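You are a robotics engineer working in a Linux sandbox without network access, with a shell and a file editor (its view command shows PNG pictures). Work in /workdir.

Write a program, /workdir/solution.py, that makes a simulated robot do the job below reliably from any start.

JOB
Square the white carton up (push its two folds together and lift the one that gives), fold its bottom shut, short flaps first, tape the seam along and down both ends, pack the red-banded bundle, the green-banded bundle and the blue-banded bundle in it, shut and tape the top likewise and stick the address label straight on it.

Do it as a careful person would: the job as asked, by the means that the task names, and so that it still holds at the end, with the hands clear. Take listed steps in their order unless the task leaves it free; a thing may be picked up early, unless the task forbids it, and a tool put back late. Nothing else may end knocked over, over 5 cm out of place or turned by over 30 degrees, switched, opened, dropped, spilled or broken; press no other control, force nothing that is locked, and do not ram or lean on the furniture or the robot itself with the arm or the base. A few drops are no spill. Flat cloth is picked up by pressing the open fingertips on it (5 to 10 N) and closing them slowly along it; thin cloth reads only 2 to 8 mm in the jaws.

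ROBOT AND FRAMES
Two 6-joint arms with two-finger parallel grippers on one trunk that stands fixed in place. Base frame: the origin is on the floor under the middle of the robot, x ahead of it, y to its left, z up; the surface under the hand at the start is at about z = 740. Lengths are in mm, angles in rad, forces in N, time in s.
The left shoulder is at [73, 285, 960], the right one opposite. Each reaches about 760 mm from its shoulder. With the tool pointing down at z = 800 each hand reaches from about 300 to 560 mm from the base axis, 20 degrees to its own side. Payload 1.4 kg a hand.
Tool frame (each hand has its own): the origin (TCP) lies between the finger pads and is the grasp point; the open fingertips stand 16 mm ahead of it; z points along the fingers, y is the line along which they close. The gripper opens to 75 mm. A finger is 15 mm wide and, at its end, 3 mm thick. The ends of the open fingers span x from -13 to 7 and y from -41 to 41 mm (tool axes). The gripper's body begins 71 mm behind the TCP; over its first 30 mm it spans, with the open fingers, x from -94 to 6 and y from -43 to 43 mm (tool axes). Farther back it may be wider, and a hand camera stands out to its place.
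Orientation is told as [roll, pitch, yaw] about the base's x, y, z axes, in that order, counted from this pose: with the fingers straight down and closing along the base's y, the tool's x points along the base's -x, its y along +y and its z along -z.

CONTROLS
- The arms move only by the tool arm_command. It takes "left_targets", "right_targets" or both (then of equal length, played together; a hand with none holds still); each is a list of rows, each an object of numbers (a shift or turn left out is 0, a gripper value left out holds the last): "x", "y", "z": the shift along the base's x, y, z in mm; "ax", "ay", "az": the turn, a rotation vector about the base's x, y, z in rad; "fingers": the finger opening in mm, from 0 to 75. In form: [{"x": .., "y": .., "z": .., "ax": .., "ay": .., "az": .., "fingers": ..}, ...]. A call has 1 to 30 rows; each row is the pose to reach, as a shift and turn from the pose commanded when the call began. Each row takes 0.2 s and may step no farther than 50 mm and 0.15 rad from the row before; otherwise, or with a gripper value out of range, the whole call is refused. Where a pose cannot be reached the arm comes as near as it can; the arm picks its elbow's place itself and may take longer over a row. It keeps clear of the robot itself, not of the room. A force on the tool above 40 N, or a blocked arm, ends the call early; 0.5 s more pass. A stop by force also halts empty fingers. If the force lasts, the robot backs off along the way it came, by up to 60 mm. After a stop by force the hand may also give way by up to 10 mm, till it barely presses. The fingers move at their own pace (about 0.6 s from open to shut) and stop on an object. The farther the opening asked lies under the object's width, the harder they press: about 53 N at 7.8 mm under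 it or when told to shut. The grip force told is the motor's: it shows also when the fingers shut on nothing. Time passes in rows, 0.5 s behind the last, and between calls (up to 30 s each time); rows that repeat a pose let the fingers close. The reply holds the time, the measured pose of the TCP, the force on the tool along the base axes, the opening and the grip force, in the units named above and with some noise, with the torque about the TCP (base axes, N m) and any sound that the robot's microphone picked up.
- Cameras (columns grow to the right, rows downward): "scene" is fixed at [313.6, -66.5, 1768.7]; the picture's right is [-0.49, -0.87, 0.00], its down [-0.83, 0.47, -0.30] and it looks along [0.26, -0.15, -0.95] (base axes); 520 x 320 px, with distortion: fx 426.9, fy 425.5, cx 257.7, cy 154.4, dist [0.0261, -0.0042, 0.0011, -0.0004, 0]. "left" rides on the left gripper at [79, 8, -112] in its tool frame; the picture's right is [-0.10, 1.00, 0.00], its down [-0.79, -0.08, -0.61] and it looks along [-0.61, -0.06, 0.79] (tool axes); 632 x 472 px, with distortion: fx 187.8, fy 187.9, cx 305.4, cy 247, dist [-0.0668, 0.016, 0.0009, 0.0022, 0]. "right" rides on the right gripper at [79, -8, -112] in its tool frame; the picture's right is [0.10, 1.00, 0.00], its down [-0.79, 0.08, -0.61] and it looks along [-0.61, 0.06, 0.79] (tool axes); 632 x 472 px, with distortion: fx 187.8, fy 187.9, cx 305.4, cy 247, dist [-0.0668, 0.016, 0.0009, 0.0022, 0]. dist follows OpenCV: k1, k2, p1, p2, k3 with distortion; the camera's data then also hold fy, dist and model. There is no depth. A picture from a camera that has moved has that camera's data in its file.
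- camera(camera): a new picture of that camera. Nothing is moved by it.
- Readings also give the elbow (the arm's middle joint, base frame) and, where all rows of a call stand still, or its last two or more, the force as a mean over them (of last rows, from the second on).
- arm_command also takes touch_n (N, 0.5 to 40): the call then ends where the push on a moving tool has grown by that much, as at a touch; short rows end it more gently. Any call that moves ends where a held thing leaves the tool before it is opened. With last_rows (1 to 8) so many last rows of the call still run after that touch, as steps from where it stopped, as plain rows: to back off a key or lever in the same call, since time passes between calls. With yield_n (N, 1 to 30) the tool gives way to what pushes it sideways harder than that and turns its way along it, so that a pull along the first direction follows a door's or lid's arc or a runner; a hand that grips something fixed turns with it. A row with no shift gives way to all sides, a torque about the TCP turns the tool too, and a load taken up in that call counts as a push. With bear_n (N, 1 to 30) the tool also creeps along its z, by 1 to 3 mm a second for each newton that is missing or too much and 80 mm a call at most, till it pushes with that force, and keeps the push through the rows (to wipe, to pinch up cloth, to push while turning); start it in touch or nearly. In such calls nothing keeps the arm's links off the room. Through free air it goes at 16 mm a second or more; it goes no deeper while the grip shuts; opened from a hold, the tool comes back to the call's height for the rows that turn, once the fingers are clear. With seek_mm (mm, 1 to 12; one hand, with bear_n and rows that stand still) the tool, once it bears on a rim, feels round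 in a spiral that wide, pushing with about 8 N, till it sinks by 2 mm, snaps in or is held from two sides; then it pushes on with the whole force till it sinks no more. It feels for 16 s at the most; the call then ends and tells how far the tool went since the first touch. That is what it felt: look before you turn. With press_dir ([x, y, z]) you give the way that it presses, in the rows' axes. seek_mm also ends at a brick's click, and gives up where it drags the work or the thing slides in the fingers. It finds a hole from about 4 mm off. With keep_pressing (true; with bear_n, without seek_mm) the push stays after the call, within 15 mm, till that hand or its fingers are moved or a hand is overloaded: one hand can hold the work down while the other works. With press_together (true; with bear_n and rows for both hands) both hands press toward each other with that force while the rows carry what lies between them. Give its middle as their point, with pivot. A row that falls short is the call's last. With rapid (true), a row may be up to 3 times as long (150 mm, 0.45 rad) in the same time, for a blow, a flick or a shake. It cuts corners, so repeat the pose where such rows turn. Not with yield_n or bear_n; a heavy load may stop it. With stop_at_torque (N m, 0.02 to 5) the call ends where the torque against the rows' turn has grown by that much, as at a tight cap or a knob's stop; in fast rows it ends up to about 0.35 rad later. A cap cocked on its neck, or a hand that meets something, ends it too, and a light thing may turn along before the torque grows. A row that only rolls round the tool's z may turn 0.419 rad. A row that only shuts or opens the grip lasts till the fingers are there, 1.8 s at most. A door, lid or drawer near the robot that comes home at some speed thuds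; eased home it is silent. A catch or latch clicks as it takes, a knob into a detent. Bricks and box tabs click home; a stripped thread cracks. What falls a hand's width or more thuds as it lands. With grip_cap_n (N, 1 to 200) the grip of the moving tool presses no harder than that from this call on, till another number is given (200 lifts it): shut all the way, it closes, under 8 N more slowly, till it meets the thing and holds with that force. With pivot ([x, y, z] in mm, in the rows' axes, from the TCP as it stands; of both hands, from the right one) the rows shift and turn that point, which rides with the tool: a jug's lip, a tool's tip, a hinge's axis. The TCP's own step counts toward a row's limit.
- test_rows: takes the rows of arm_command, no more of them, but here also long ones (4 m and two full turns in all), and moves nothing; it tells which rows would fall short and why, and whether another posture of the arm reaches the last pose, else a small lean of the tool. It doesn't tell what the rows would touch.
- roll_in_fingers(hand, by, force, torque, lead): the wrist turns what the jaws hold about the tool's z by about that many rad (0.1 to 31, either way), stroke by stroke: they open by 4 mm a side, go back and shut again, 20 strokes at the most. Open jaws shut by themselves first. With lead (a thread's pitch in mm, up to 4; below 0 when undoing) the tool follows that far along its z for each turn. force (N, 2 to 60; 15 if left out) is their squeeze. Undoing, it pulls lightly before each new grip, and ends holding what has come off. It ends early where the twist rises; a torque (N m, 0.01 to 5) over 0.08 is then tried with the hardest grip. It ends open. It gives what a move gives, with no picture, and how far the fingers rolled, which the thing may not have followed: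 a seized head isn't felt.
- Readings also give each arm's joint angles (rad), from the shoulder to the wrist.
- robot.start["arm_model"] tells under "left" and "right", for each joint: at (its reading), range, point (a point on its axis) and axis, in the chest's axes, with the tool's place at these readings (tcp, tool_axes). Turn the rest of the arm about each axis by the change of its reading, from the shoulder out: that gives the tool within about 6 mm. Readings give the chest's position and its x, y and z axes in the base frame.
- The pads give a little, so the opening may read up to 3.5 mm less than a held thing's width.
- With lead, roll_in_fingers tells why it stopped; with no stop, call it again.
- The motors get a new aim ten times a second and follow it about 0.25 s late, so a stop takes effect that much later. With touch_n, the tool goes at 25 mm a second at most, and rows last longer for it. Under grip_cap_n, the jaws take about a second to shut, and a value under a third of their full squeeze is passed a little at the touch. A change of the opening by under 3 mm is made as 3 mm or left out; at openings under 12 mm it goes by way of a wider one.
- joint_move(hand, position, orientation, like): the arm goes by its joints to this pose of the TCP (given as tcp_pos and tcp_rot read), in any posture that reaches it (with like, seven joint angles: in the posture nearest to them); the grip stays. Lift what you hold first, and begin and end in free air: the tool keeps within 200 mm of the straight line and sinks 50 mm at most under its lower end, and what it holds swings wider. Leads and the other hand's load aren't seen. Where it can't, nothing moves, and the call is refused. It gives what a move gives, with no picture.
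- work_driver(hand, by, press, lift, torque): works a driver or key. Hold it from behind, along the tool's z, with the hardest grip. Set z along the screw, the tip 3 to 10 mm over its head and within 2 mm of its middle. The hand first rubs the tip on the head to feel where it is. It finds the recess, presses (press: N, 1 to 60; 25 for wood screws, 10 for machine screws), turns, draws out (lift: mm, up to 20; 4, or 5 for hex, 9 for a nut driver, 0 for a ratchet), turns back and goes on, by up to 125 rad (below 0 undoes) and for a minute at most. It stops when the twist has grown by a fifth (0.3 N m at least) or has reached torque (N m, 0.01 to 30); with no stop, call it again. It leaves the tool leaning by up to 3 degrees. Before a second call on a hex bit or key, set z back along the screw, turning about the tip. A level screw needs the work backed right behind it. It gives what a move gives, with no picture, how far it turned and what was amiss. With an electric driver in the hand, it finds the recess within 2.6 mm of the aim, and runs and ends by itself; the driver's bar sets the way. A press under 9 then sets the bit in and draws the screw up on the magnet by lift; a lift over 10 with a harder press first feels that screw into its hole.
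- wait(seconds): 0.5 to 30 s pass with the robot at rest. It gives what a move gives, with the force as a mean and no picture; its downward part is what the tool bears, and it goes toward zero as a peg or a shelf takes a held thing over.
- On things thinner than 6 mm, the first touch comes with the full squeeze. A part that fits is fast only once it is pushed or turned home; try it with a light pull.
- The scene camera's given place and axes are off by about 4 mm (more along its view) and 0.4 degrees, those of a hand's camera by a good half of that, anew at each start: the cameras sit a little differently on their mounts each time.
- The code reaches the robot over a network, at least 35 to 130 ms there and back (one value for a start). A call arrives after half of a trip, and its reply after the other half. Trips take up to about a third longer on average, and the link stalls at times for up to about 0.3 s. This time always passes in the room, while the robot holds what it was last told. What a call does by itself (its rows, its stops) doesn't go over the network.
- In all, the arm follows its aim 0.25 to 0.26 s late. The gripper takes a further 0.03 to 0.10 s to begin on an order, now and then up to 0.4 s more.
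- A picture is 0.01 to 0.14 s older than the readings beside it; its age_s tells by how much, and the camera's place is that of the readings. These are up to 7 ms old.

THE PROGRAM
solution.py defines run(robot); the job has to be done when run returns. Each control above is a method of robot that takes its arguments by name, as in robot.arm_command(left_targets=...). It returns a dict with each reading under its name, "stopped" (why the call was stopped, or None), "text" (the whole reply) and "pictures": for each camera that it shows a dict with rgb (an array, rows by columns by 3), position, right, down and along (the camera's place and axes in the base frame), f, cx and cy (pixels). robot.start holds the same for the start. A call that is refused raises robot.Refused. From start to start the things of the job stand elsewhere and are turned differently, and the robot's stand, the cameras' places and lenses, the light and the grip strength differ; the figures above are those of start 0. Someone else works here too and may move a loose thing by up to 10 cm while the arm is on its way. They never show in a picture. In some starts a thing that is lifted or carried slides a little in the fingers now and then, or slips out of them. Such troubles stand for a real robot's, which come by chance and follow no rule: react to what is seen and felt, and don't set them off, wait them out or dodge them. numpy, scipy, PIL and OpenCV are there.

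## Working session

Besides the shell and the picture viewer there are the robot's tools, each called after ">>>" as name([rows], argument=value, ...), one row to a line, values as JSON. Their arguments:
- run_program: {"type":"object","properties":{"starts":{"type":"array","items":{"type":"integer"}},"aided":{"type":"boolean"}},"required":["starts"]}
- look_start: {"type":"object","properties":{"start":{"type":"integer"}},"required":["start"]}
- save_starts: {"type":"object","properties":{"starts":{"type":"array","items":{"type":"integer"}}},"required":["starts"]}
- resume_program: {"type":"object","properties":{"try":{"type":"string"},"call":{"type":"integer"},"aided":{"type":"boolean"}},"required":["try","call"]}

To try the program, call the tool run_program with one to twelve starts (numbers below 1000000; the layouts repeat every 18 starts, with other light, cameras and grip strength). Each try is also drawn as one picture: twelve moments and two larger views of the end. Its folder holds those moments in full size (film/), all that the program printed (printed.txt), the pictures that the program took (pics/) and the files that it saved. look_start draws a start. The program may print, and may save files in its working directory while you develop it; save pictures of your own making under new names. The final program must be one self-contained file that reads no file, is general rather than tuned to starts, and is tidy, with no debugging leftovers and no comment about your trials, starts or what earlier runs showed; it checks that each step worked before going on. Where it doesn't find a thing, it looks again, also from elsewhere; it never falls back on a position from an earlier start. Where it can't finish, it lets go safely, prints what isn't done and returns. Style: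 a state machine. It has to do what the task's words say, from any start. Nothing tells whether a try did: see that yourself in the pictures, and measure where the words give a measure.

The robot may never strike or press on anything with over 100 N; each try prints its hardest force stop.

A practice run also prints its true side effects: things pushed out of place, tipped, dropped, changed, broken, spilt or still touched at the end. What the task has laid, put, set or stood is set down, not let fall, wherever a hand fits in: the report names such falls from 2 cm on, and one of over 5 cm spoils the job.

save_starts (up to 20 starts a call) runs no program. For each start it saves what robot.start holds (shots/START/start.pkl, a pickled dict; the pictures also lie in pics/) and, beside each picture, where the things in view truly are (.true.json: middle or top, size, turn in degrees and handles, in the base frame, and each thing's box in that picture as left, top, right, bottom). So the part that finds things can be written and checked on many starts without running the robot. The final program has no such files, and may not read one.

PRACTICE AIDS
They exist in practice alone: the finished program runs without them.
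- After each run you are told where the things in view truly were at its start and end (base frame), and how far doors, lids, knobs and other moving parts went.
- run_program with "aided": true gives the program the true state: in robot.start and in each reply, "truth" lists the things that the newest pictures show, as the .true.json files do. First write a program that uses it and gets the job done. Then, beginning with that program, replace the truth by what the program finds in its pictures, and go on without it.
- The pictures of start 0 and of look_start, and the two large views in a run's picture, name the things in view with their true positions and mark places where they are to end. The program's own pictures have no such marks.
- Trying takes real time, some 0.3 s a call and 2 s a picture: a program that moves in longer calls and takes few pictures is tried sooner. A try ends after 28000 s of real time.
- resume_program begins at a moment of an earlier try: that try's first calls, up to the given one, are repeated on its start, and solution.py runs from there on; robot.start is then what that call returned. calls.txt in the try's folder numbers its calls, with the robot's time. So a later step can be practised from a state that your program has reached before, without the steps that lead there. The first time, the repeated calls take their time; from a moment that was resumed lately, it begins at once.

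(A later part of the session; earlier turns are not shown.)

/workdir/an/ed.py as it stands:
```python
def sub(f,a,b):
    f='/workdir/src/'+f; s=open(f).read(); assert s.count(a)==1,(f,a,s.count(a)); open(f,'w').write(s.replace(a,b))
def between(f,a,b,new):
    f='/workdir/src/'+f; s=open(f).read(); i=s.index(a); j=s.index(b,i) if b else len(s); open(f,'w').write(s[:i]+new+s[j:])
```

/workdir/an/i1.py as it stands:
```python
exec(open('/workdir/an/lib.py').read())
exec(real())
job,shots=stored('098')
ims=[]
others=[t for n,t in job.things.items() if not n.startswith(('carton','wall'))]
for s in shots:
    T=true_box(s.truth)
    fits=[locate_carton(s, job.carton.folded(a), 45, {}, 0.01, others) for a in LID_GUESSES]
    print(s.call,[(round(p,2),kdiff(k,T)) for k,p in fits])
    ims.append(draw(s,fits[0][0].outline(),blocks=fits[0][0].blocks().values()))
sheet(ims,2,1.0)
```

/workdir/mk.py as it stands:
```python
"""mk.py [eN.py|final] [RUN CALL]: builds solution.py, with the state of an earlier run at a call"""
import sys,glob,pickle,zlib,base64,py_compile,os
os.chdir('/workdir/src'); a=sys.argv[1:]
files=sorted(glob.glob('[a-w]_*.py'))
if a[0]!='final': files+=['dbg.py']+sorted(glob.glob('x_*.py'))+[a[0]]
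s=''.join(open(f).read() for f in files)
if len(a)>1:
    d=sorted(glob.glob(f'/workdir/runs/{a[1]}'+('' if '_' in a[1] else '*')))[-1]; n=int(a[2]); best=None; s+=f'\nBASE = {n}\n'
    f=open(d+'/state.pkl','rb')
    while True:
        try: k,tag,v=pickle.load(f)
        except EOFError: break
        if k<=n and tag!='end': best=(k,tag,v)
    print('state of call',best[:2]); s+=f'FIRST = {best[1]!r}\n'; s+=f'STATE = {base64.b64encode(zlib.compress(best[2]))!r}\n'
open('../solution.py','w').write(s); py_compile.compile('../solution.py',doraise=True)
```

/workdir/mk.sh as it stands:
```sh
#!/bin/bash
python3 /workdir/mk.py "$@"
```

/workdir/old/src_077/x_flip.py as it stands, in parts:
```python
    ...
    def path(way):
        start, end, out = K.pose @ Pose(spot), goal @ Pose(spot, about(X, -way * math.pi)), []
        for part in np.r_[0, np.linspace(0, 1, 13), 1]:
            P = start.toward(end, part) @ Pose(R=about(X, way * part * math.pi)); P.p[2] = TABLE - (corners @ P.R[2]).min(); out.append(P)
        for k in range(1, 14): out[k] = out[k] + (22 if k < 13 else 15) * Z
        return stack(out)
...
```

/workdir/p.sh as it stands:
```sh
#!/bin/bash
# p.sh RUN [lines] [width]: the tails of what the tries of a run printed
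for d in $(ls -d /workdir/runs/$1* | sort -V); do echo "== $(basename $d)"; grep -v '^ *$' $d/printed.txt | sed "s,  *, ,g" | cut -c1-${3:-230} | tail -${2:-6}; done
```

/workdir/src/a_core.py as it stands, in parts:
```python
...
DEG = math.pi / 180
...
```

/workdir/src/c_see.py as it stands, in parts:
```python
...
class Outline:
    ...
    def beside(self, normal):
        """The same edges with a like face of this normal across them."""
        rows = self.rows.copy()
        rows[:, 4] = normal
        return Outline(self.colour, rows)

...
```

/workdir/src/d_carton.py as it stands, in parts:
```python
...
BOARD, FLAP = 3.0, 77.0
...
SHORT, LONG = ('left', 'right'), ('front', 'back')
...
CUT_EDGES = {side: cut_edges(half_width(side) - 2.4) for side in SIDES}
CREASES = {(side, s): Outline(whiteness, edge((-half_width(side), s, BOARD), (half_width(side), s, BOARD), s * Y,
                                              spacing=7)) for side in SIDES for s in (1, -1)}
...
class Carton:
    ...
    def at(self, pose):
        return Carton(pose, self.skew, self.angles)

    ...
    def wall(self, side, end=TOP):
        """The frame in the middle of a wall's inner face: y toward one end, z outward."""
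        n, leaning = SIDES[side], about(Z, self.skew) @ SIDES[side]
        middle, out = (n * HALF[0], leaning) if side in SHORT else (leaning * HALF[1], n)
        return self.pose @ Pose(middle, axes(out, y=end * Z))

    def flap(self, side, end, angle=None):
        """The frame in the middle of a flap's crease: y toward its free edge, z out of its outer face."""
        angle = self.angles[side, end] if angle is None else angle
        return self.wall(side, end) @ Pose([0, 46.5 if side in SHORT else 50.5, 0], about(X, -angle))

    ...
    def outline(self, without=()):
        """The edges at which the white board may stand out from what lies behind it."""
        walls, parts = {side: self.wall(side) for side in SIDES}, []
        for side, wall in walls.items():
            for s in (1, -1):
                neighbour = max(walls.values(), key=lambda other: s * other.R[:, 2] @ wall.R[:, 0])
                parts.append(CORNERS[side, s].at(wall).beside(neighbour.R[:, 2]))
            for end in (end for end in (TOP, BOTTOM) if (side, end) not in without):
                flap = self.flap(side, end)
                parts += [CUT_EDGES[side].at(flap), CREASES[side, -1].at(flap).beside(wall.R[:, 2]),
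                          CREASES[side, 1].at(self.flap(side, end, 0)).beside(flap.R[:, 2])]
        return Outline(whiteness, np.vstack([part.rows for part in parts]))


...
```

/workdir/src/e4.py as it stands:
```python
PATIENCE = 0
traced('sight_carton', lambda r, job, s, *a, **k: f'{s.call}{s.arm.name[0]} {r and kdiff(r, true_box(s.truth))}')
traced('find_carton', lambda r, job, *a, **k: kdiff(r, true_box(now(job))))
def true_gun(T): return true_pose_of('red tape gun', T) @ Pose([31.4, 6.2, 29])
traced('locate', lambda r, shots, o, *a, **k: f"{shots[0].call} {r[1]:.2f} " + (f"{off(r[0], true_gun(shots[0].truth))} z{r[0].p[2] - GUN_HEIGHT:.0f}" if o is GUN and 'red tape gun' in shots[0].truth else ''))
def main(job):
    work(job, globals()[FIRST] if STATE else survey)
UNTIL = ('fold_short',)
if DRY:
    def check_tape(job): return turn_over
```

View /workdir/v/a.png

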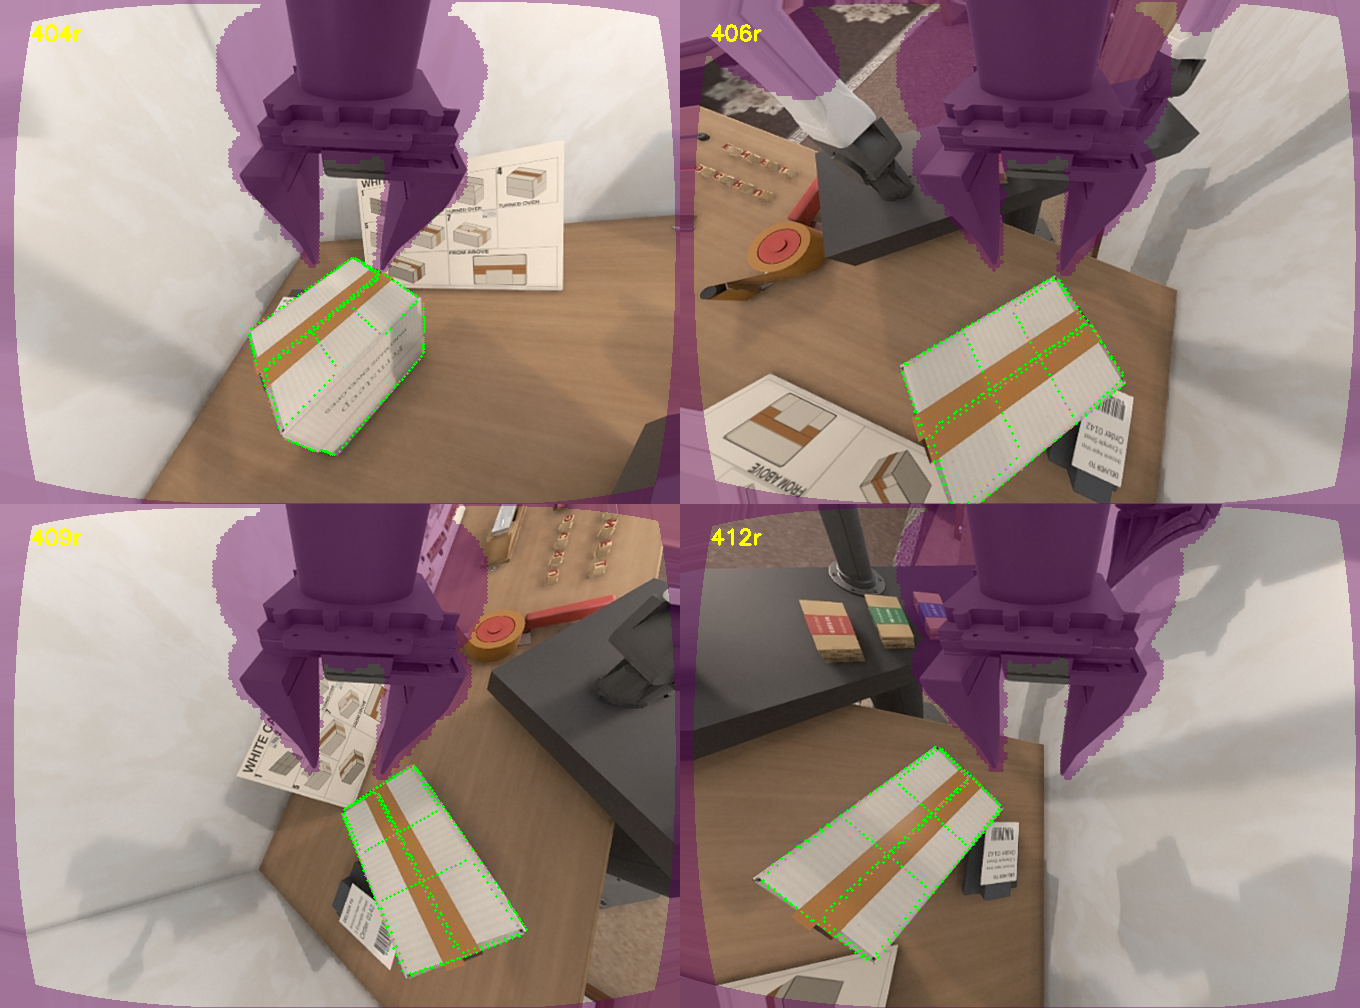

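```bash
cd /workdir && cat > /tmp/e.py <<'E'
import sys; sys.path.insert(0,'/workdir/an')
from ed import *
sub('d_carton.py','''                flap = self.flap(side, end)
                parts += [CUT_EDGES[side].at(flap), CREASES[side, -1].at(flap).beside(wall.R[:, 2]),
''','''                flap, cut = self.flap(side, end), CUT_EDGES[side]
                shut = sum(self.angles[other, end] > 85 * DEG for other in LONG)
                cut = cut[:0] if shut and side in SHORT else cut[cut.points[:, 1] < FLAP - 1] if shut == 2 else cut
                parts += [cut.at(flap), CREASES[side, -1].at(flap).beside(wall.R[:, 2]),
''')
E
python3 /tmp/e.py && python3 an/i1.py; grep -n "def hides" -A14 src/a_core.py
```

```text
404 [(np.float64(0.65), '(-2 0 2 y-0.7 s1 0 0 -0 0)'), (np.float64(0.64), '(-3 -1 2 y0.3 s1 0 0 -43 0)'), (np.float64(0.46), '(0 0 2 y0.0 s0 0 0 -0 -43)'), (np.float64(0.39), '(-2 -2 2 y0.3 s0 -43 -43 -44 -44)')]
406 [(np.float64(0.67), '(0 1 2 y0.2 s1 0 0 -0 0)'), (np.float64(0.33), '(1 -1 2 y0.2 s2 0 0 -43 0)'), (np.float64(0.37), '(-0 -1 2 y0.2 s-1 0 0 -0 -43)'), (np.float64(0.19), '(1 -6 2 y0.6 s-0 -43 -43 -43 -43)')]
409 [(np.float64(0.64), '(1 -2 2 y-0.2 s-1 0 0 -0 0)'), (np.float64(0.36), '(1 -1 2 y0.1 s-0 0 0 -43 0)'), (np.float64(0.29), '(-24 -4 2 y-0.1 s1 0 0 -0 -43)'), (np.float64(0.2), '(-11 -10 2 y-0.1 s2 -42 -43 -43 -42)')]
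412 [(np.float64(0.71), '(1 -0 2 y0.1 s-1 0 0 -0 0)'), (np.float64(0.49), '(2 -1 2 y0.1 s0 0 0 -43 0)'), (np.float64(0.54), '(0 -1 2 y0.1 s-1 0 0 -0 -42)'), (np.float64(0.37), '(0 5 2 y0.1 s2 -43 -43 -43 -42)')]
148:    def hides(self, eye, points):
149-        """Which of the points lie behind the block, seen from the eye."""
150-        origin, way = self.pose.local(eye), (points - eye) @ self.pose.R + 1e-9
151-        a, b = (-self.half - origin) / way, (self.half - origin) / way
152-        enter, leave = np.minimum(a, b).max(-1), np.maximum(a, b).min(-1)
153-        return (enter < leave) & (leave > 0) & (enter < 1 - 5 / norm(way))
154-
155-
156-def block(pose, low, high):
157-    low, high = np.array(low, float), np.array(high, float)
158-    return Block(pose @ Pose((low + high) / 2), high - low)
159-
160-
161-def solve(residual, x, prior, scale, rounds=5):
162-    """Robust least squares; prior holds each unknown's spread about zero. Gives them and their doubt."""
```

```bash
cd /workdir && ./mk.sh e4.py 097 402
```

```text
state of call (402, 'check_tape')
```

>>> resume_program(try="097_start6", call=402, aided=true)

```text
start 6: the program ran to its end; ended at 916 s after 73 calls; force stops 0; side effects: bundle red is still touched; bundle green is still touched; bundle blue is still touched; picture: runs/099_start6/film.png
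truly, at the start (base frame, mm): red-banded bundle middle [506.0, -210.0, 757.0], turned -76.0 degrees; white carton inside top [280.0, -216.0, 818.0], turned -135.0 degrees; green-banded bundle middle [407.0, -18.0, 757.0], turned 102.0 degrees; blue-banded bundle middle [508.0, 81.0, 757.0], turned -119.0 degrees; address label middle [590.0, -110.0, 815.0], turned -135.0 degrees; white carton front top flap middle [374.0, -310.0, 742.0], turned to 0.0 degrees (shut 90.0, open 0.0); white carton back top flap middle [268.0, -416.0, 751.0], turned to 0.0 degrees (shut 90.0, open 0.0); white carton left top flap middle [396.0, -283.0, 748.0], turned to 0.0 degrees (shut 90.0, open 0.0); white carton back wall middle [205.0, -354.0, 751.0], turned to 178.0 degrees (shut 90.0, open 0.0); white carton left wall middle [336.0, -223.0, 748.0], turned to 2.0 degrees (shut 90.0, open 0.0); carton leaflet middle [505.0, -547.0, 873.0], turned -135.0 degrees; white carton left bottom flap middle [276.0, -163.0, 748.0], turned to 0.0 degrees (shut 90.0, open 0.0); white carton front bottom flap middle [248.0, -185.0, 742.0], turned to 0.0 degrees (shut 90.0, open 0.0); white carton back bottom flap middle [142.0, -291.0, 751.0], turned to 0.0 degrees (shut 90.0, open 0.0); red tape gun middle [30.0, -548.0, 769.0], turned -35.0 degrees; label feeder middle [609.0, -128.0, 777.0], turned -135.0 degrees
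truly, at the end (base frame, mm): white carton middle [361.0, -199.0, 793.0], turned 92.0 degrees; red-banded bundle middle [440.0, -170.0, 942.0], turned -88.0 degrees; white carton inside top [437.0, -197.0, 748.0], turned 92.0 degrees; green-banded bundle middle [77.0, -10.0, 873.0], turned 165.0 degrees; blue-banded bundle middle [80.0, 84.0, 873.0], turned -15.0 degrees; address label middle [590.0, -110.0, 815.0], turned -135.0 degrees; white carton front top flap middle [362.0, -199.0, 882.0], turned to 1.2 degrees (shut 90.0, open 0.0); white carton back top flap middle [515.0, -201.0, 881.0], turned to -0.2 degrees (shut 90.0, open 0.0); white carton right top flap middle [434.0, -88.0, 878.0], turned to 0.0 degrees (shut 90.0, open 0.0); white carton left top flap middle [441.0, -312.0, 878.0], turned to 0.0 degrees (shut 90.0, open 0.0); white carton back wall middle [514.0, -201.0, 792.0], turned to 87.6 degrees (shut 90.0, open 0.0); white carton right wall middle [434.0, -88.0, 793.0], turned to 92.4 degrees (shut 90.0, open 0.0); white carton left wall middle [441.0, -312.0, 793.0], turned to 92.4 degrees (shut 90.0, open 0.0); white carton right bottom flap middle [433.0, -126.0, 746.0], turned to 89.7 degrees (shut 90.0, open 0.0); white carton front bottom flap middle [399.0, -198.0, 742.0], turned to 89.8 degrees (shut 90.0, open 0.0); white carton left bottom flap middle [441.0, -274.0, 746.0], turned to 89.7 degrees (shut 90.0, open 0.0)
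truly, parts that move: white carton front top flap turns from 90 (shut) to 0 (open) degrees: 0 at the start, 0 to 1.2 on the way, 1.2 at the end; white carton back top flap turns from 90 (shut) to 0 (open) degrees: 0 at the start, -2 to 1.4 on the way, -0.2 at the end; white carton left top flap turns from 90 (shut) to 0 (open) degrees: 0 at the start, 0 to 0 on the way, 0 at the end; white carton back wall turns from 90 (shut) to 0 (open) degrees: 178 at the start, 87.6 to 178 on the way, 87.6 at the end; white carton left wall turns from 90 (shut) to 0 (open) degrees: 2 at the start, 2 to 92.4 on the way, 92.4 at the end; white carton left bottom flap turns from 90 (shut) to 0 (open) degrees: 0 at the start, 0 to 89.9 on the way, 89.7 at the end; white carton front bottom flap turns from 90 (shut) to 0 (open) degrees: 0 at the start, 0 to 89.9 on the way, 89.8 at the end; white carton back bottom flap turns from 90 (shut) to 0 (open) degrees: 0 at the start, 0 to 90.2 on the way, 89.9 at the end
```

```bash
cd /workdir && ./p.sh 099 80 170
```

```text
== 099_start6
[402] -> check_tape t=750 real=1
 sight_carton 404r (-1 0 2 y-0.8 s1 0 0 -0 0)
 sight_carton 406r (-3 -2 2 y-1.7 s0 0 0 -0 0)
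 find_carton (-0 -0 2 y-1.0 s-0 0 0 -0 0)
 [408] right [8 8 8 8] [0 0 0 0] | [ 438. -199. 866.] yaw -84 th 88 L90 R90 F90 B90 b3 | l0,3,1 r-1,-1,0
 [411] left [8 8 8 8] [0 0 0 0] | [ 438. -199. 866.] yaw -84 th 88 L90 R90 F90 B90 b3 | l0,2,0 r-2,0,-0
[411] -> turn_over t=0 real=48
 [412] roll [np.float64(-0.9), np.float64(0.07), np.float64(-0.62), np.float64(0.47)] | [ 438. -199. 866.] yaw -84 th 88 L90 R90 F90 B90 b3 | l-3,2,0 r-2,0,-0
STOP 413 stopped in row 14 (right hand): the arm was blocked; the commanded pose is now the measured one
 [419] 0 0 | [ 438. -199. 866.] yaw -84 th 88 L90 R90 F90 B90 b3 | l-2,-1,4 r2,-0,-2
 [420] 0 3 | [ 438. -197. 866.] yaw -84 th 88 L90 R90 F90 B90 b3 | l-0,-1,4 r-0,-1,-1
 [421] 0 6.5 | [ 439. -197. 866.] yaw -85 th 88 L90 R90 F90 B90 b3 | l0,2,5 r1,-2,-1
 [422] 2 6.5 | [ 435. -195. 894.] yaw -86 [-0.01 -0.26 0.97] th 88 L90 R90 F90 B90 b3 | l-3,1,-2 r-3,-1,-7
 [423] 4 6.5 | [ 428. -195. 892.] yaw -86 [-0.01 -0.71 0.7 ] th 88 L90 R90 F90 B90 b3 | l-4,5,-5 r-4,3,-3
 [424] 6 6.5 | [ 419. -195. 858.] yaw 93 [ 0.02 -0.97 -0.25] th 92 L0 R0 F1 B3 | l3,4,7 r4,1,2
 [425] 8 6.5 | [ 409. -197. 833.] yaw 94 [-0.01 -0.96 0.27] th 92 L0 R0 F1 B3 | l1,-1,5 r2,7,-1
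 [426] 10 6.5 | [ 402. -197. 842.] yaw -87 [-0.03 0.71 0.71] th 92 L0 R0 F3 B1 | l0,2,3 r-1,-6,-5
 [427] 12 6.5 | [ 400. -199. 831.] yaw -89 [-0.03 0.25 0.97] th 92 L0 R0 F3 B1 | l3,6,1 r0,-3,-3
 [428] 13 6.5 | [ 398. -198. 818.] yaw -89 th 92 L0 R0 F3 B1 | l2,5,2 r-0,-2,-1
 [429] 14 6.5 | [ 396. -197. 795.] yaw -90 th 92 L0 R0 F3 B1 | l1,5,-2 r-1,-6,-4
 [430] 14 0 | [ 397. -197. 793.] yaw -89 th 92 L0 R0 F3 B1 | l1,2,-2 r1,-1,-3
 [431] 14 0 | [ 397. -197. 793.] yaw -89 th 92 L0 R0 F3 B1 | l2,2,2 r-0,2,6
[431] -> line_up t=824 real=116
 sight_carton 434r (-0 0 -3 y0.0 s0 -0 -0 2 0)
 sight_carton 436r (2 -1 -3 y0.2 s0 -1 0 -0 0)
 find_carton (-1 -0 -3 y0.1 s0 0 -0 2 -2)
 sight_carton 439l None
 [444] at the flap | [ 397. -197. 793.] yaw -89 th 92 L0 R0 F1 B1 | l-1,-1,-1 r1,-1,-3
 [446] lifted | [ 396. -196. 812.] yaw -89 th 92 L0 R0 F1 B-2 | l-1,-0,-8 r1,-2,-3
 [448] carried | [ 439. -199. 821.] yaw -88 [0. 0.05 1. ] th 92 L0 R0 F1 B-2 | l-1,0,1 r1,-2,-3
 [450] down | [ 437. -200. 793.] yaw -88 th 92 L0 R0 F1 B-0 | l-1,2,-1 r1,-1,-3
 [452] let go | [ 437. -200. 793.] yaw -88 th 92 L0 R0 F1 B-0 | l1,2,-6 r1,-1,-3
[452] -> line_up t=873 real=187
 sight_carton 455r (-1 1 -3 y0.1 s0 -0 -0 2 -0)
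 sight_carton 457r (2 0 -3 y0.1 s0 -1 0 0 -0)
 find_carton (-1 0 -3 y0.0 s0 -1 0 2 -2)
[457] -> pack t=0 real=205
 [457] red [ 0.73 -1.68] | [ 437. -200. 793.] yaw -88 th 92 L0 R0 F1 B-0 | l0,6,3 r0,-1,0
 locate 459 1.00 
 sight_carton 467r None
 [471] 1 | [ 437. -200. 793.] yaw -88 th 92 L0 R0 F1 B-0 | l0,6,3 r2,-2,-0
 [472] 2 | [ 437. -200. 793.] yaw -88 th 92 L0 R0 F1 B-0 | l0,6,3 r2,0,2
 [473] 3 | [ 437. -200. 793.] yaw -88 th 92 L0 R0 F1 B-0 | l0,6,3 r2,-0,1
 [474] 4 | [ 439. -200. 796.] yaw -88 [ 0. -0.05 1. ] th 92 L0 R0 F1 B-0 | l0,5,3 r2,20,18
 at: pack:raise Failed(f'the {colour}-banded bundle does not
pack: the red-banded bundle does not go in
end 475
```

View /workdir/runs/099_start6/film.png

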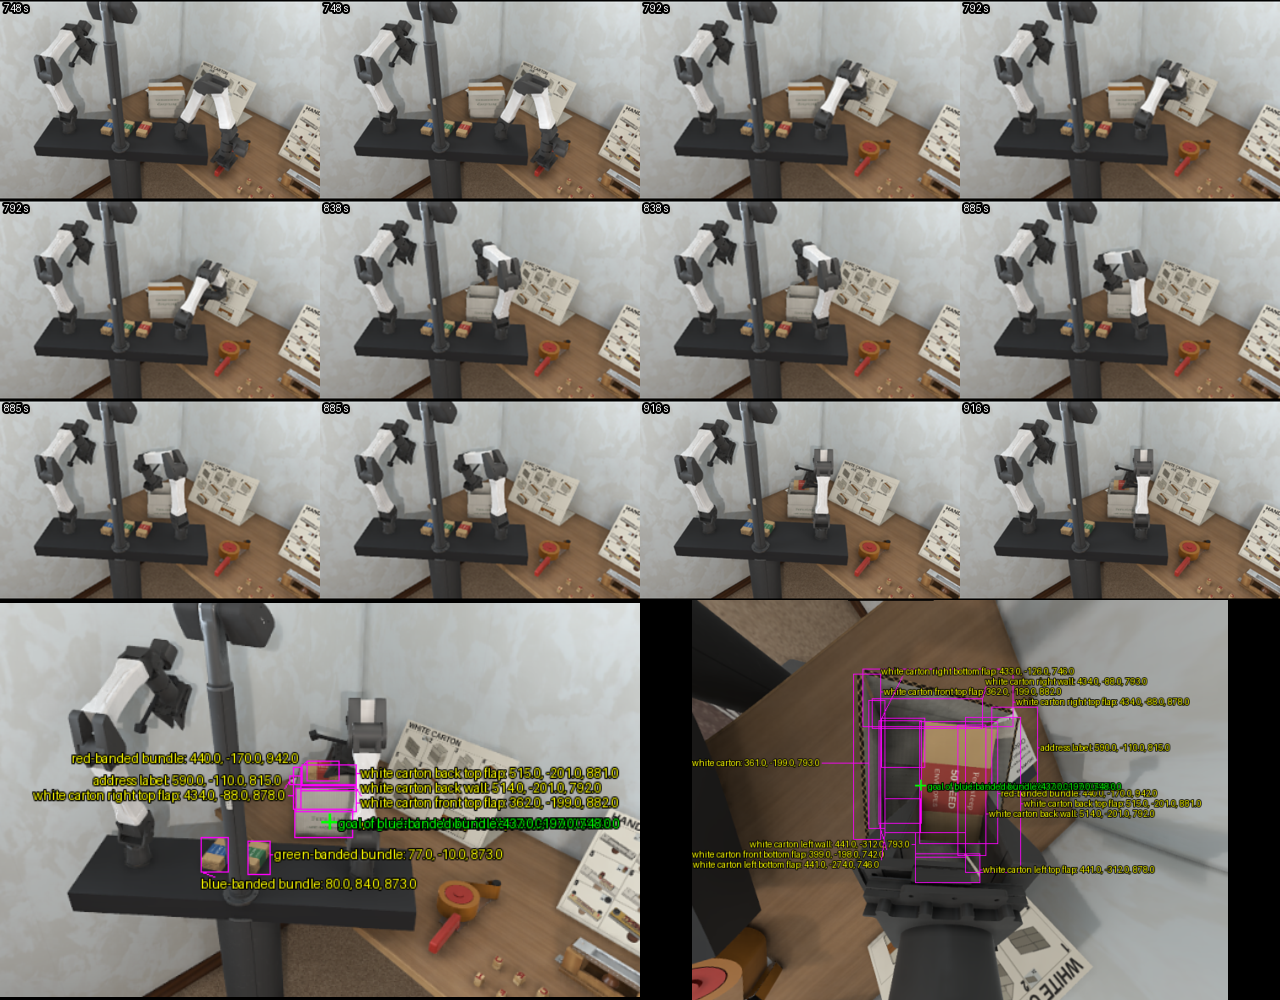

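```bash
cd /workdir && cat src/b_body.py
```

```text
# ---------------------------------------------------------------- moving

SHELF_TOP = 856.0
SHELF = block(Pose(), (-130, -432, 815), (163, 432, SHELF_TOP))
FEET = [block(Pose(), (10, y - 45, SHELF_TOP), (125, y + 45, 930)) for y in (-300, 300)]
MAST = block(Pose(), (-125, -62, SHELF_TOP), (-16, 62, 1800))
ROW_MM, ROW_RAD = 46.0, 0.135
NO_LOAD = np.zeros((0, 4))
NEAR_TIP = np.clip(20 + 0.3 * hand_balls(0)[:, 2], 0, None)     # room that the fingers need not keep at work


def all_turns(directions=200, rolls=12):
    """Orientations spread evenly over all that there are."""
    k = np.arange(directions) + 0.5
    up, around = 1 - 2 * k / directions, k * math.pi * (3 - math.sqrt(5))
    ring = np.sqrt(1 - up ** 2)
    frames = np.array([axes(z, x=X) for z in np.column_stack([ring * np.cos(around), ring * np.sin(around), up])])
    return (frames[:, None] @ about(Z, np.arange(rolls) * 2 * math.pi / rolls)).reshape(-1, 3, 3)


TURNS = all_turns()


def padded(radii):
    """The radii of an arm's balls with the room that the robot keeps between its arms' links."""
    return radii + np.where(radii >= 35, 24, np.where(radii >= 19, 14, 4))


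def apart(balls, others):
    """The room between an arm's balls, for each of its postures, and the other's in any of theirs."""
    (centres, radii), spots = balls, others[0].reshape(-1, 3)
    squares = (centres ** 2).sum(-1)[..., None] + (spots ** 2).sum(-1) - 2 * centres @ spots.T
    gaps = np.sqrt(np.maximum(squares, 0)) - np.resize(padded(others[1]), len(spots)) - padded(radii)[:, None]
    return gaps.min((-1, -2))


class Step:
    """Where the tool is to be, the force that it is to exert at a point of it, and the opening."""

    def __init__(self, pose, push=None, fingers=None, point=TIP):
        self.pose, self.push, self.fingers, self.point = pose, push, fingers, point


def lag(arm):
    """How far the working point of a tool stands off its aim."""
    return arm.true_pose().at(arm.aim.point) - arm.aim.pose.at(arm.aim.point)


class Body:
    """Both arms, moved in terms of where the tools truly are."""

    def __init__(self, robot):
        self.robot = robot
        self.left, self.right = Arm('left'), Arm('right')
        self.arms = (self.left, self.right)
        self.things = {}
        self.random = np.random.default_rng(1)
        self.note(robot.start)
        for arm in self.arms:
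            arm.fingers = min(arm.opening, 75.0)
            self.rebase(arm)

    def other(self, arm):
        return self.right if arm is self.left else self.left

    def note(self, reply):
        for arm in self.arms:
            if arm.name + '_tcp_pos' in reply:
                R = Rotation.from_euler('xyz', reply[arm.name + '_tcp_rot']).as_matrix() @ READ_UPRIGHT
                arm.read = Pose(reply[arm.name + '_tcp_pos'], R)
                arm.q = arm.joints(arm.read)[0]
                arm.force = np.array(reply[arm.name + '_contact_force'], float)
                arm.opening, arm.squeeze = reply[arm.name + '_opening'], reply[arm.name + '_grasp_force']
        return reply

    def rebase(self, arm):
        """Takes the pose as read for the commanded one, as the robot does after a stop."""
        arm.sent, arm.trim = arm.read, np.zeros(6)
        arm.aim = Step(arm.true_pose())

    def command(self, arm, step):
        """The joint command that brings about a step."""
        q = arm.reach(step.pose)[0]
        return arm.order(q, 0.0 if step.push is None else arm.torques(q, step.push, step.point))

    def play(self, paths, **options):
        """Sends rows of (joint command, opening), 30 to a call. Gives the reason of a stop, or None."""
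        rows = {arm: [(arm.sent, None)] for arm in paths}
        for k in range(max(map(len, paths.values()))):
            aims = {arm: path[min(k, len(path) - 1)] for arm, path in paths.items()}
            legs = {arm: (rows[arm][-1][0], arm.tool(np.clip(q, LOW, HIGH))) for arm, (q, _) in aims.items()}
            count = max(1, math.ceil(max(np.max(np.divide(a.gap(b), (49, 0.147))) for a, b in legs.values())))
            for arm, (a, b) in legs.items():
                rows[arm] += [(a.toward(b, (n + 1) / count), aims[arm][1]) for n in range(count)]
        for first in range(1, len(rows[arm]), 30):
            targets = {}
            for arm, own in rows.items():
                targets[arm.name + '_targets'] = [arm.row(*aim) for aim in own[first:first + 30]]
                arm.sent = own[first:first + 30][-1][0]
            reply = self.note(self.robot.arm_command(**targets, **options))
            stopped = reply['stopped'] or next((key for key in reply if 'out of reach' in key), None)
            if stopped:
                for arm in paths:
                    self.rebase(arm)
            for arm in paths:
                if arm.opening < 0.7 * arm.held:
                    arm.hold()
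                    raise Failed(f'something has slipped from the {arm.name} hand')
            if stopped:
                return stopped
        return None

    def follow(self, steps, speed=120.0, **options):
        """Takes one or both tools along straight lines through their steps, in time with each other."""
        steps = {arm: [Step(arm.attainable(step.pose, step.point), step.push, step.fingers, step.point) for step in own]
                 for arm, own in steps.items()}
        paths = {arm: [] for arm in steps}
        before = {arm: (arm.aim.pose, arm.joints(arm.sent)[0]) for arm in steps}
        for k in range(max(map(len, steps.values()))):
            legs, count = {}, 1
            for arm, own in steps.items():
                step = own[min(k, len(own) - 1)]
                (start, q0), q1 = before[arm], self.command(arm, step)
                legs[arm] = (start, step, q0 - arm.reach(start)[0], q1 - arm.reach(step.pose)[0])
                for mm, rad in (start.gap(step.pose), arm.tool(q0).gap(arm.tool(q1))):
                    count = max(count, math.ceil(max(mm, 200 * rad) / min(0.2 * speed, 40)),
                                math.ceil(rad / 0.12))
                strain = norm(arm.tool(q1).p - step.pose.p) - norm(arm.tool(q0).p - start.p)
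                count = max(count, math.ceil(strain / 6))
                before[arm] = (step.pose, q1)
            for arm, (start, step, extra0, extra1) in legs.items():
                for part in np.arange(1, count + 1) / count:
                    q = arm.reach(start.toward(step.pose, part))[0]
                    paths[arm].append((q + extra0 + part * (extra1 - extra0), step.fingers))
        for arm, own in steps.items():
            arm.aim = own[-1]
        stopped = self.play(paths, **options)
        if stopped and 'touch_n' not in options:
            raise Failed('a move was cut short: ' + stopped)
        return stopped

    def move(self, arm, pose, fingers=None, push=None, point=TIP, speed=120.0, **options):
        return self.follow({arm: [Step(pose, push, fingers, point)]}, speed, **options)

    def shift(self, arm, by, **options):
        return self.move(arm, arm.aim.pose + by, **options)

    def grip(self, arm, fingers, **options):
        """Opens or shuts the fingers where they are, and gives the opening reached."""
        if fingers > 0:
            arm.hold()
        self.play({arm: [(arm.joints(arm.sent)[0], fingers)] * 2}, **options)
        return arm.opening

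    def settle(self, arm, within=0.8, tries=3):
        """Works off what joint friction leaves between the aim and the tool, in free air."""
        for _ in range(tries):
            now = arm.true_pose()
            if norm(now.at(TIP) - arm.aim.pose.at(TIP)) < within:
                break
            arm.trim = np.clip(arm.trim + arm.reach(arm.aim.pose)[0] - arm.reach(now)[0], -0.04, 0.04)
            self.follow({arm: [arm.aim]})

    # ------------------------------------------------------------ finding a way

    @staticmethod
    def body_room(arm, q, opening=None, load=None):
        """The least distance of the arm at readings q from the trunk and from its own upper links."""
        centres, radii = arm.balls(q, opening, load, as_read=True)
        least = (SHELF.distance(centres[..., 3:, :]) - radii[3:] + 7 * (radii[3:] < 8)).min(-1)
        for part in (MAST, *FEET):
            least = np.minimum(least, (part.distance(centres[..., 7:, :]) - radii[7:]).min(-1) - 4)
        own = norm(centres[..., 8:, None, :] - centres[..., None, :5, :]) - radii[8:, None] - (70, 70, 52, 28, 24)
        shoulder = norm(centres[..., 8:, :] - arm.base) - radii[8:] - 75
        return np.minimum(least, np.minimum(own.min((-1, -2)), shoulder.min(-1)))

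    def clearance(self, arm, q, opening=None, load=None, ignore=(), other_q=None, touching=False):
        """The least distance of the arm at readings q from the table, the things and the robot."""
        centres, radii = arm.balls(q, opening, load)
        if touching:
            radii[8:8 + len(NEAR_TIP)] -= NEAR_TIP
        least = np.minimum((centres[..., 2] - radii).min(-1) - TABLE, self.body_room(arm, q, opening, load))
        for name, thing in self.things.items():
            if not name.startswith(tuple(ignore)):
                least = np.minimum(least, (thing.distance(centres) - radii).min(-1))
        if 'arm' not in ignore:
            other = self.other(arm)
            places = [other.q, other.joints(other.sent)[0]] if other_q is None else other_q
            least = np.minimum(least, apart((centres, radii), other.balls(places)))
        return least

    def rate(self, arm, poses, push=None, point=TIP, **options):
        """Scores an array of poses by their room to the joint limits and to things; below 0 is unfit."""
        q, room = arm.reach(poses)
        score = np.minimum(room / 0.15, 1)
        fit = room > 0
        if fit.any():
            parts = np.array_split(q[fit], fit.sum() // 300 + 1)
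            free = np.concatenate([self.clearance(arm, part, **options) for part in parts])
            if push is not None:
                sent = q[fit] + arm.torques(q[fit], np.broadcast_to(push, poses.p.shape)[fit], point) / STIFFNESS
                free = np.minimum(free, self.body_room(arm, sent, options.get('opening')))
            score[fit] = np.minimum(score[fit], free / 20)
        return score

    @staticmethod
    def sequence(scores, turns=TURNS, stiff=0.5):
        """The numbers of the orientations, one for each array of scores, that score best and differ least."""
        fit = [np.flatnonzero(score > max(score.max() - 0.6, -0.5)) for score in scores]
        if not all(map(len, fit)):
            raise Failed('no posture fits')
        cost, came = (1 - scores[0][fit[0]]) ** 2, []
        for score, before, now in zip(scores[1:], fit, fit[1:]):
            apart = (3 - turns[now].reshape(-1, 9) @ turns[before].reshape(-1, 9).T)    # about the angle squared
            total = cost + stiff * apart * (1 + 4 * apart)
            came.append(total.argmin(1))
            cost = total.min(1) + (1 - score[now]) ** 2
        path = [int(cost.argmin())]
        for back in came[::-1]:
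            path.append(back[path[-1]])
        chosen = [among[k] for among, k in zip(fit, path[::-1])]
        return chosen, min(score[k] for score, k in zip(scores, chosen))

    def way(self, arm, goal, margin, ignore, barred):
        """Corners of a free path in joint space from the arm's aim to the goal, shunning barred postures."""
        start = arm.reach(arm.aim.pose)[0]
        ends = np.array([start, goal])
        at_ends = np.minimum(self.clearance(arm, ends, ignore=ignore) - 1, margin)
        lever = np.array([550, 550, 420, 260, 190, 120])
        least_out = min(arm.outreach(ends).min() - 20, 110)

        def free(a, b):
            q = np.linspace(a, b, int(np.abs(b - a) @ lever / 14) + 2)
            away = norm((q[:, None] - ends) * lever)
            need = np.minimum(margin, (at_ends + 0.12 * away).min(-1))
            if any((norm((q - one) * lever) < np.minimum(away.min(-1), 110)).any() for one in barred):
                return False
            return (arm.outreach(q) >= least_out).all() and all(
                (self.clearance(arm, q[k::4], ignore=ignore) >= need[k::4]).all() for k in range(min(4, len(q))))

        if free(start, goal):
            return [start, goal]
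        trees = [[(start, None)], [(goal, None)]]
        for tree, end in zip(trees, ends):
            tool = arm.tool(end)
            for retreat in (Z, -tool.R[:, 2], unit(Z - tool.R[:, 2] + 1e-6)):
                parent = 0
                for q, room in zip(*arm.joints(stack([tool + far * retreat for far in (40, 80, 130)]))):
                    if room < 0 or not free(tree[parent][0], q):
                        break
                    tree.append((q, parent))
                    parent = len(tree) - 1
        for k in range(1500):
            spread = 0.25 + k / 500
            target = np.clip(start + self.random.random() * (goal - start) + self.random.normal(0, spread, 6),
                             LOW + 0.05, HIGH - 0.05)
            target[0] = np.clip(target[0], ends[:, 0].min() - 0.5, ends[:, 0].max() + 0.5)
            joined = []
            for tree in (trees if k % 2 else trees[::-1]):
                near = int(norm((np.array([node[0] for node in tree]) - target) * lever).argmin())
                if not joined:
                    target = tree[near][0] + (target - tree[near][0]) * min(
                        1.0, self.random.uniform(40, 200) / norm((target - tree[near][0]) * lever))
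                if not free(tree[near][0], target):
                    break
                tree.append((target, near))
                joined.append(tree)
            if len(joined) == 2:
                halves = []
                for tree in trees:
                    index, half = len(tree) - 1, []
                    while index is not None:
                        half.append(tree[index][0])
                        index = tree[index][1]
                    halves.append(half)
                path = halves[0][::-1] + halves[1][1:]
                for _ in range(40):
                    i, j = sorted(self.random.integers(0, len(path) - 1, 2))
                    a, b = (path[n] + self.random.random() * (path[n + 1] - path[n]) for n in (i, j))
                    if i < j and free(a, b):
                        path[i + 1:j + 1] = [a, b]
                return path
        raise Failed(f'no free way for the {arm.name} arm')

    def travel(self, arm, pose, fingers=None, margin=18.0, ignore=(), pace=1.0):
        """Goes to a pose through free air, around whatever is known to be in the way."""
        pose, barred = arm.attainable(pose), []
        goal = arm.reach(pose)[0]
        for _ in range(3):
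            corners = self.way(arm, goal, margin + 12 * len(barred), ignore, barred)
            dense = np.vstack([np.linspace(a, b, int(np.abs(b - a).max() / 0.004) + 2)
                               for a, b in zip(corners, corners[1:])])
            if not self.run_along(arm, dense, fingers, pace):
                arm.aim = Step(pose)
                return
            barred.append(arm.q)
            reached = int(norm(dense - arm.q).argmin())
            self.run_along(arm, dense[max(reached - 45, 0):reached + 1][::-1], None, pace)
        raise Failed(f'the {arm.name} arm is stopped on its way')

    def run_along(self, arm, dense, fingers, pace):
        """Plays a densely given path in joint space, easing in and out."""
        tools = arm.tool(np.vstack([dense[:1], dense]))
        angles = norm(turn_of(tools.R[1:] @ np.swapaxes(tools.R[:-1], -1, -2)))
        rows = np.cumsum(np.maximum(norm(np.diff(tools.p, axis=0)) / ROW_MM, angles / ROW_RAD)) / pace
        marks = np.linspace(0, rows[-1], math.ceil(rows[-1]) + 1)
        marks = np.r_[marks[min(1, len(marks) - 1)] / 2, marks[1:-1], max(rows[-1] - 0.2, 0), rows[-1]]
        arm.trim, arm.aim = np.zeros(6), Step(arm.true_pose(dense[-1]))
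        path = [dense[min(np.searchsorted(rows, mark), len(dense) - 1)] for mark in np.sort(marks)]
        return self.play({arm: [(arm.order(q), fingers) for q in path]})
```

```bash
cd /workdir && sed -n 165,334p src/a_core.py && sed -n 1,30p src/h_bundles.py
```

```text
        r = residual(x)
        if k % 3 == 0:
            J = np.array([(residual(x + 0.01 * e) - r) / 0.01 for e in np.eye(len(x))]).T
        width = scale * max(1.0, 2.0 ** (rounds - 3 - k))
        weight = 1 / (width ** 2 + r ** 2)
        H = J.T @ (J * weight[:, None]) + np.diag(prior ** -2.0)
        x -= np.linalg.solve(H, J.T @ (weight * r) + x / prior ** 2)
    return x, np.sqrt(np.diag(np.linalg.inv(H)))


# ---------------------------------------------------------------- arm model

LOW = np.array([-2.583, -1.536, 0.035, -1.536, 0.035, -2.059])
HIGH = np.array([3.019, 2.059, 3.054, 1.536, 3.107, 2.059])
STIFFNESS = np.array([80, 80, 80, 10, 10, 10.0])               # N m per rad, of the joint servos
FLEX = np.array([0.08, 0.08, 0.03, 0.35, 0.35, 0.35]) * DEG    # rad per N m, unseen by the encoders
PLAY = np.array([0, 0, 0, 0.13, 0.13, 0]) * DEG
UPPER_ARM, FOREARM, ELBOW_BEND = 264.0, math.hypot(245, 60), math.atan2(60, 245)
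WRIST_TO_TOOL = np.array([44.0, 0, 166.3])
TIP = np.array([0, 0, 16.0])
READ_UPRIGHT = np.diag([-1.0, 1.0, -1.0])
TILTS = turn(sorted((tilt for tilt in grid(*[span(18, 3) * DEG] * 3) if norm(tilt) < 20 * DEG), key=norm))


def hand_balls(opening):
    """The gripper and its camera as balls (x, y, z, radius) in the tool frame."""
    balls = []
    for side in (1, -1):
        for z, xs, r in ((14, (-6, 4), 2), (5, (-13, -4, 4), 3), (-7, (-22, -9, 3), 4.5), (-21, (-32, -15, 1), 7),
                         (-37, (-46, -24, -2), 10), (-58, (-80, -55, -30, -5), 14)):
            balls += [(x, side * (opening / 2 + r), z, r) for x in xs]
        balls += [(x, side * 26, -86, 19) for x in (-77, -44, -11)]
    balls += [(x, 0, -86, 19) for x in (-77, -11)] + [(-44, 0, z, 35) for z in (-120, -155, -190)]
    balls += [(10, 0, -125, 14), (40, 0, -125, 14), (82, -9, -120, 24), (82, 9, -120, 24)]
    return np.array(balls, float)


class Arm:
    """One arm: its kinematics, what was last read from it, and how far these readings are off."""

    def __init__(self, name):
        self.name, self.side = name, 1 if name == 'left' else -1
        self.base = np.array([60.0, 300.0 * self.side, 960.0])
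        self.tool_axes = np.array([[1.0, 0, 0], [0, 0, -self.side], [0, self.side, 0]])
        self.errors = np.zeros(15)      # joint zeros (deg), base shift (mm), camera mount (mm, deg)
        self.fingers = 75.0
        self.hold()
        self.trim = np.zeros(6)
        self.q = self.read = self.sent = self.aim = self.force = self.opening = self.squeeze = self.mount = None

    def hold(self, grip=None, balls=(), weight=0.0):
        """Notes what the hand holds: the tool's pose in its frame, balls that fill it, and its weight."""
        self.load, self.held = np.reshape(balls, (-1, 4)).astype(float), 0.0 if grip is None else self.opening
        self.weight = (0.0, TIP)
        if grip is not None:
            self.load[:, :3] = grip.local(self.load[:, :3])
            self.weight = (weight, grip.local(0 * X))

    def chain(self, q):
        """Tool pose, joint places and joint axes for joint angles (or an array of them)."""
        q = np.asarray(q, float)
        R0 = about(Z, -self.side * q[..., 0])
        R1, R2, R3 = (R0 @ about(Y, q[..., 1:k].sum(-1)) for k in (2, 3, 4))
        R4 = R3 @ about(-self.side * X, q[..., 4])
        R = R4 @ about(Y, q[..., 5]) @ self.tool_axes
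        shoulder = self.base + 20 * R0[..., 0]
        elbow = shoulder + UPPER_ARM * R1[..., 2]
        wrist = elbow + R2 @ np.array([-60.0, 0, 245])
        cross = wrist + 74 * R3[..., 2]
        places = np.stack([shoulder - 20 * R0[..., 0], shoulder, elbow, wrist, cross, cross], -2)
        ways = np.stack([-self.side * R0[..., 2], R0[..., 1], R0[..., 1], R0[..., 1],
                         -self.side * R3[..., 0], R4[..., 1]], -2)
        return Pose(cross + R @ WRIST_TO_TOOL, R), places, ways

    def tool(self, q):
        return self.chain(q)[0]

    @staticmethod
    def outreach(q):
        """How far the wrist's crossing lies in front of the arm's first axis; 0 for an elbow near straight."""
        upper, fore = q[..., 1], q[..., 1] + q[..., 2] - ELBOW_BEND
        out = 20 + UPPER_ARM * np.sin(upper) + FOREARM * np.sin(fore) + 74 * np.sin(q[..., 1:4].sum(-1))
        return out * (fore - upper > 0.2)

    def joints(self, pose):
        """Joint angles for a tool pose (or an array of them), and their least room to a limit."""
        d = pose.p - pose.R @ WRIST_TO_TOOL - self.base
        heading = np.arctan2(d[..., 1], d[..., 0])
        R = about(Z, -heading) @ pose.R
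        q4 = np.arccos(np.clip(-self.side * R[..., 1, 2], -1, 1))
        pitch = np.arctan2(R[..., 0, 2], R[..., 2, 2])
        roll = about(-self.side * X, -q4) @ about(Y, -pitch) @ R @ self.tool_axes.T
        out = np.hypot(d[..., 0], d[..., 1]) - 20 - 74 * np.sin(pitch)
        up = d[..., 2] - 74 * np.cos(pitch)
        c = (out ** 2 + up ** 2 - UPPER_ARM ** 2 - FOREARM ** 2) / (2 * UPPER_ARM * FOREARM)
        bend = np.arccos(np.clip(c, -1, 1))
        q1 = np.arctan2(out, up) - np.arctan2(FOREARM * np.sin(bend), UPPER_ARM + FOREARM * np.cos(bend))
        q2 = bend + ELBOW_BEND
        q = np.stack([-self.side * heading, q1, q2, wrap(pitch - q1 - q2), q4,
                      np.arctan2(roll[..., 0, 2], roll[..., 0, 0])], -1)
        room = np.minimum(np.minimum(q - LOW, HIGH - q).min(-1), bend - 0.25 - 3 * np.maximum(c - 1, 0))
        return q, room

    def torques(self, q, force, point):
        """Joint torques (N m) that a force at a point of the tool gives."""
        tool, places, ways = self.chain(q)
        levers = tool.at(point)[..., None, :] - places
        return (ways * np.cross(levers, np.asarray(force)[..., None, :])).sum(-1) / 1000

    def sag(self, q, outside=0.0):
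        """How far the links bend beyond the encoders, under their weight and outside torques."""
        tool, places, ways = self.chain(q)
        masses = ((1.24, (places[1] + places[2]) / 2), (0.85, (places[2] + places[3]) / 2),
                  (0.46, 0.3 * places[3] + 0.7 * places[4]), (0.35, tool.at([-44, 0, -160])),
                  (0.6, tool.at([-35, 0, -90])))
        torque = np.zeros(6) + outside
        for k, (mass, centre) in enumerate(masses):
            torque[:k + 2] += (ways * np.cross(centre - places, -9.81e-3 * mass * Z)).sum(-1)[:k + 2]
        return FLEX * torque + PLAY * np.tanh(torque / 0.05)

    def order(self, q, torque=0.0):
        """The joint command that holds the arm at q, carries its load and exerts these torques."""
        torque = torque + self.torques(q, self.weight[0] * Z, self.weight[1])
        return q - self.sag(q, -torque) + torque / STIFFNESS + self.trim

    def row(self, pose, fingers):
        """A row of arm_command that leads to a pose."""
        values = np.r_[pose.p - self.sent.p, turn_of(pose.R @ self.sent.R.T)]
        row = dict(zip(('x', 'y', 'z', 'ax', 'ay', 'az'), map(float, values)))
        if fingers is not None:
            row['fingers'] = self.fingers = float(fingers)
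        return row

    def bent(self):
        """The joints as read, with the bending that the present load gives."""
        strain = self.q - self.joints(self.sent)[0]
        strain -= np.clip(strain, -0.7 * DEG, 0.7 * DEG)
        return self.q + self.sag(self.q, strain * STIFFNESS)

    def true_pose(self, bent=None, errors=None):
        bent = self.bent() if bent is None else bent
        errors = self.errors if errors is None else errors
        return self.tool(bent + errors[:6] * DEG) + errors[6:9]

    def reach(self, pose):
        """The readings at which the tool truly stands at this pose, and their room to the limits."""
        q, room = self.joints(pose + -self.errors[6:9])
        q = q - self.errors[:6] * DEG
        return q, np.minimum(room, np.minimum(q - LOW, HIGH - q).min(-1))

    def attainable(self, pose, point=TIP):
        """A pose, tilted about a point of the tool as little as it takes to be within reach."""
        if self.reach(pose)[1] > -0.015:
            return pose
        poses = placed(pose.at(point), TILTS @ pose.R, point)
        fit = self.reach(poses)[1] > 0
        if not fit.any():
            raise Failed(f'the {self.name} arm cannot reach {np.round(pose.p)}')
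        return poses[fit.argmax()]

    def balls(self, q, opening=None, load=None, as_read=False):
        """Centres and radii of balls that fill the arm and its load, for readings q."""
        errors = self.errors * (not as_read)
        tool, places, _ = self.chain(np.asarray(q) + errors[:6] * DEG)
        hand = np.vstack([hand_balls(self.fingers if opening is None else opening),
                          self.load if load is None else load])
        links = [places[..., a, :] * (1 - t) + places[..., a + 1, :] * t
                 for a, t in ((1, 0.45), (1, 0.7), (1, 1), (2, 0.25), (2, 0.5), (2, 0.75), (2, 1), (3, 0.6))]
        centres = np.concatenate([np.stack(links, -2), tool.at(hand[:, :3])], -2) + errors[6:9]
        return centres, np.r_[42, 42, 52, 48, 44, 40, 42, 40, hand[:, 3]]


# ---------------------------------------------------------------- handling the bundles

def both_ways(poses):
    return join(poses, Pose(R=about(Z, math.pi)) @ poses)


def pitched(degrees):
    return about(Y, np.asarray(degrees) * DEG) @ READ_UPRIGHT


def bundle_grips():
    """Grips of a bundle, a row for each place and pitch, with the holds that they turn into, and their costs.

    The first of a row is square; the others are askew, and the bundle turns true as the fingers shut.
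    """
    rows, slants = grid((0, -20, 20, -32, 32), span(70, 10)), grid((0, -10, 10, -20, 20), (0, -11, 11, -22, 22))
    middles, turns = Pose(rows[:, None, :1] * X + 17 * Z), pitched(rows[:, 1])[:, None]
    square = Pose((6 + np.abs(slants[:, :1]) / 2 + 0 * rows[:, None, :1]) * Z, turns.repeat(len(slants), 1))
    grips = middles @ Pose(R=about(Z, slants[:, 1] * DEG) @ about(X, slants[:, 0] * DEG)) @ square
    balls, shifts = hand_balls(74), span(8, 2)[:, None] * Y
    room = np.array([(bundle_block(Pose()).distance((grips + shift).at(balls[:, :3])) - balls[:, 3]).min(-1)
                     for shift in shifts])
    cost = (np.abs(rows) @ [1 / 200, 1 / 600] + np.maximum(np.abs(rows[:, 1]) - 45, 0) / 150)[:, None]
    cost = cost + np.abs(slants) @ [1 / 70, 1 / 90] + np.maximum(5 - room.max(0), 0) ** 2 / 25
    centred = shifts[(room - np.abs(shifts[:, 1:2, None]) / 100).argmax(0)]
    return both_ways(grips + centred), both_ways(middles @ square), np.tile(cost, (2, 1))
```

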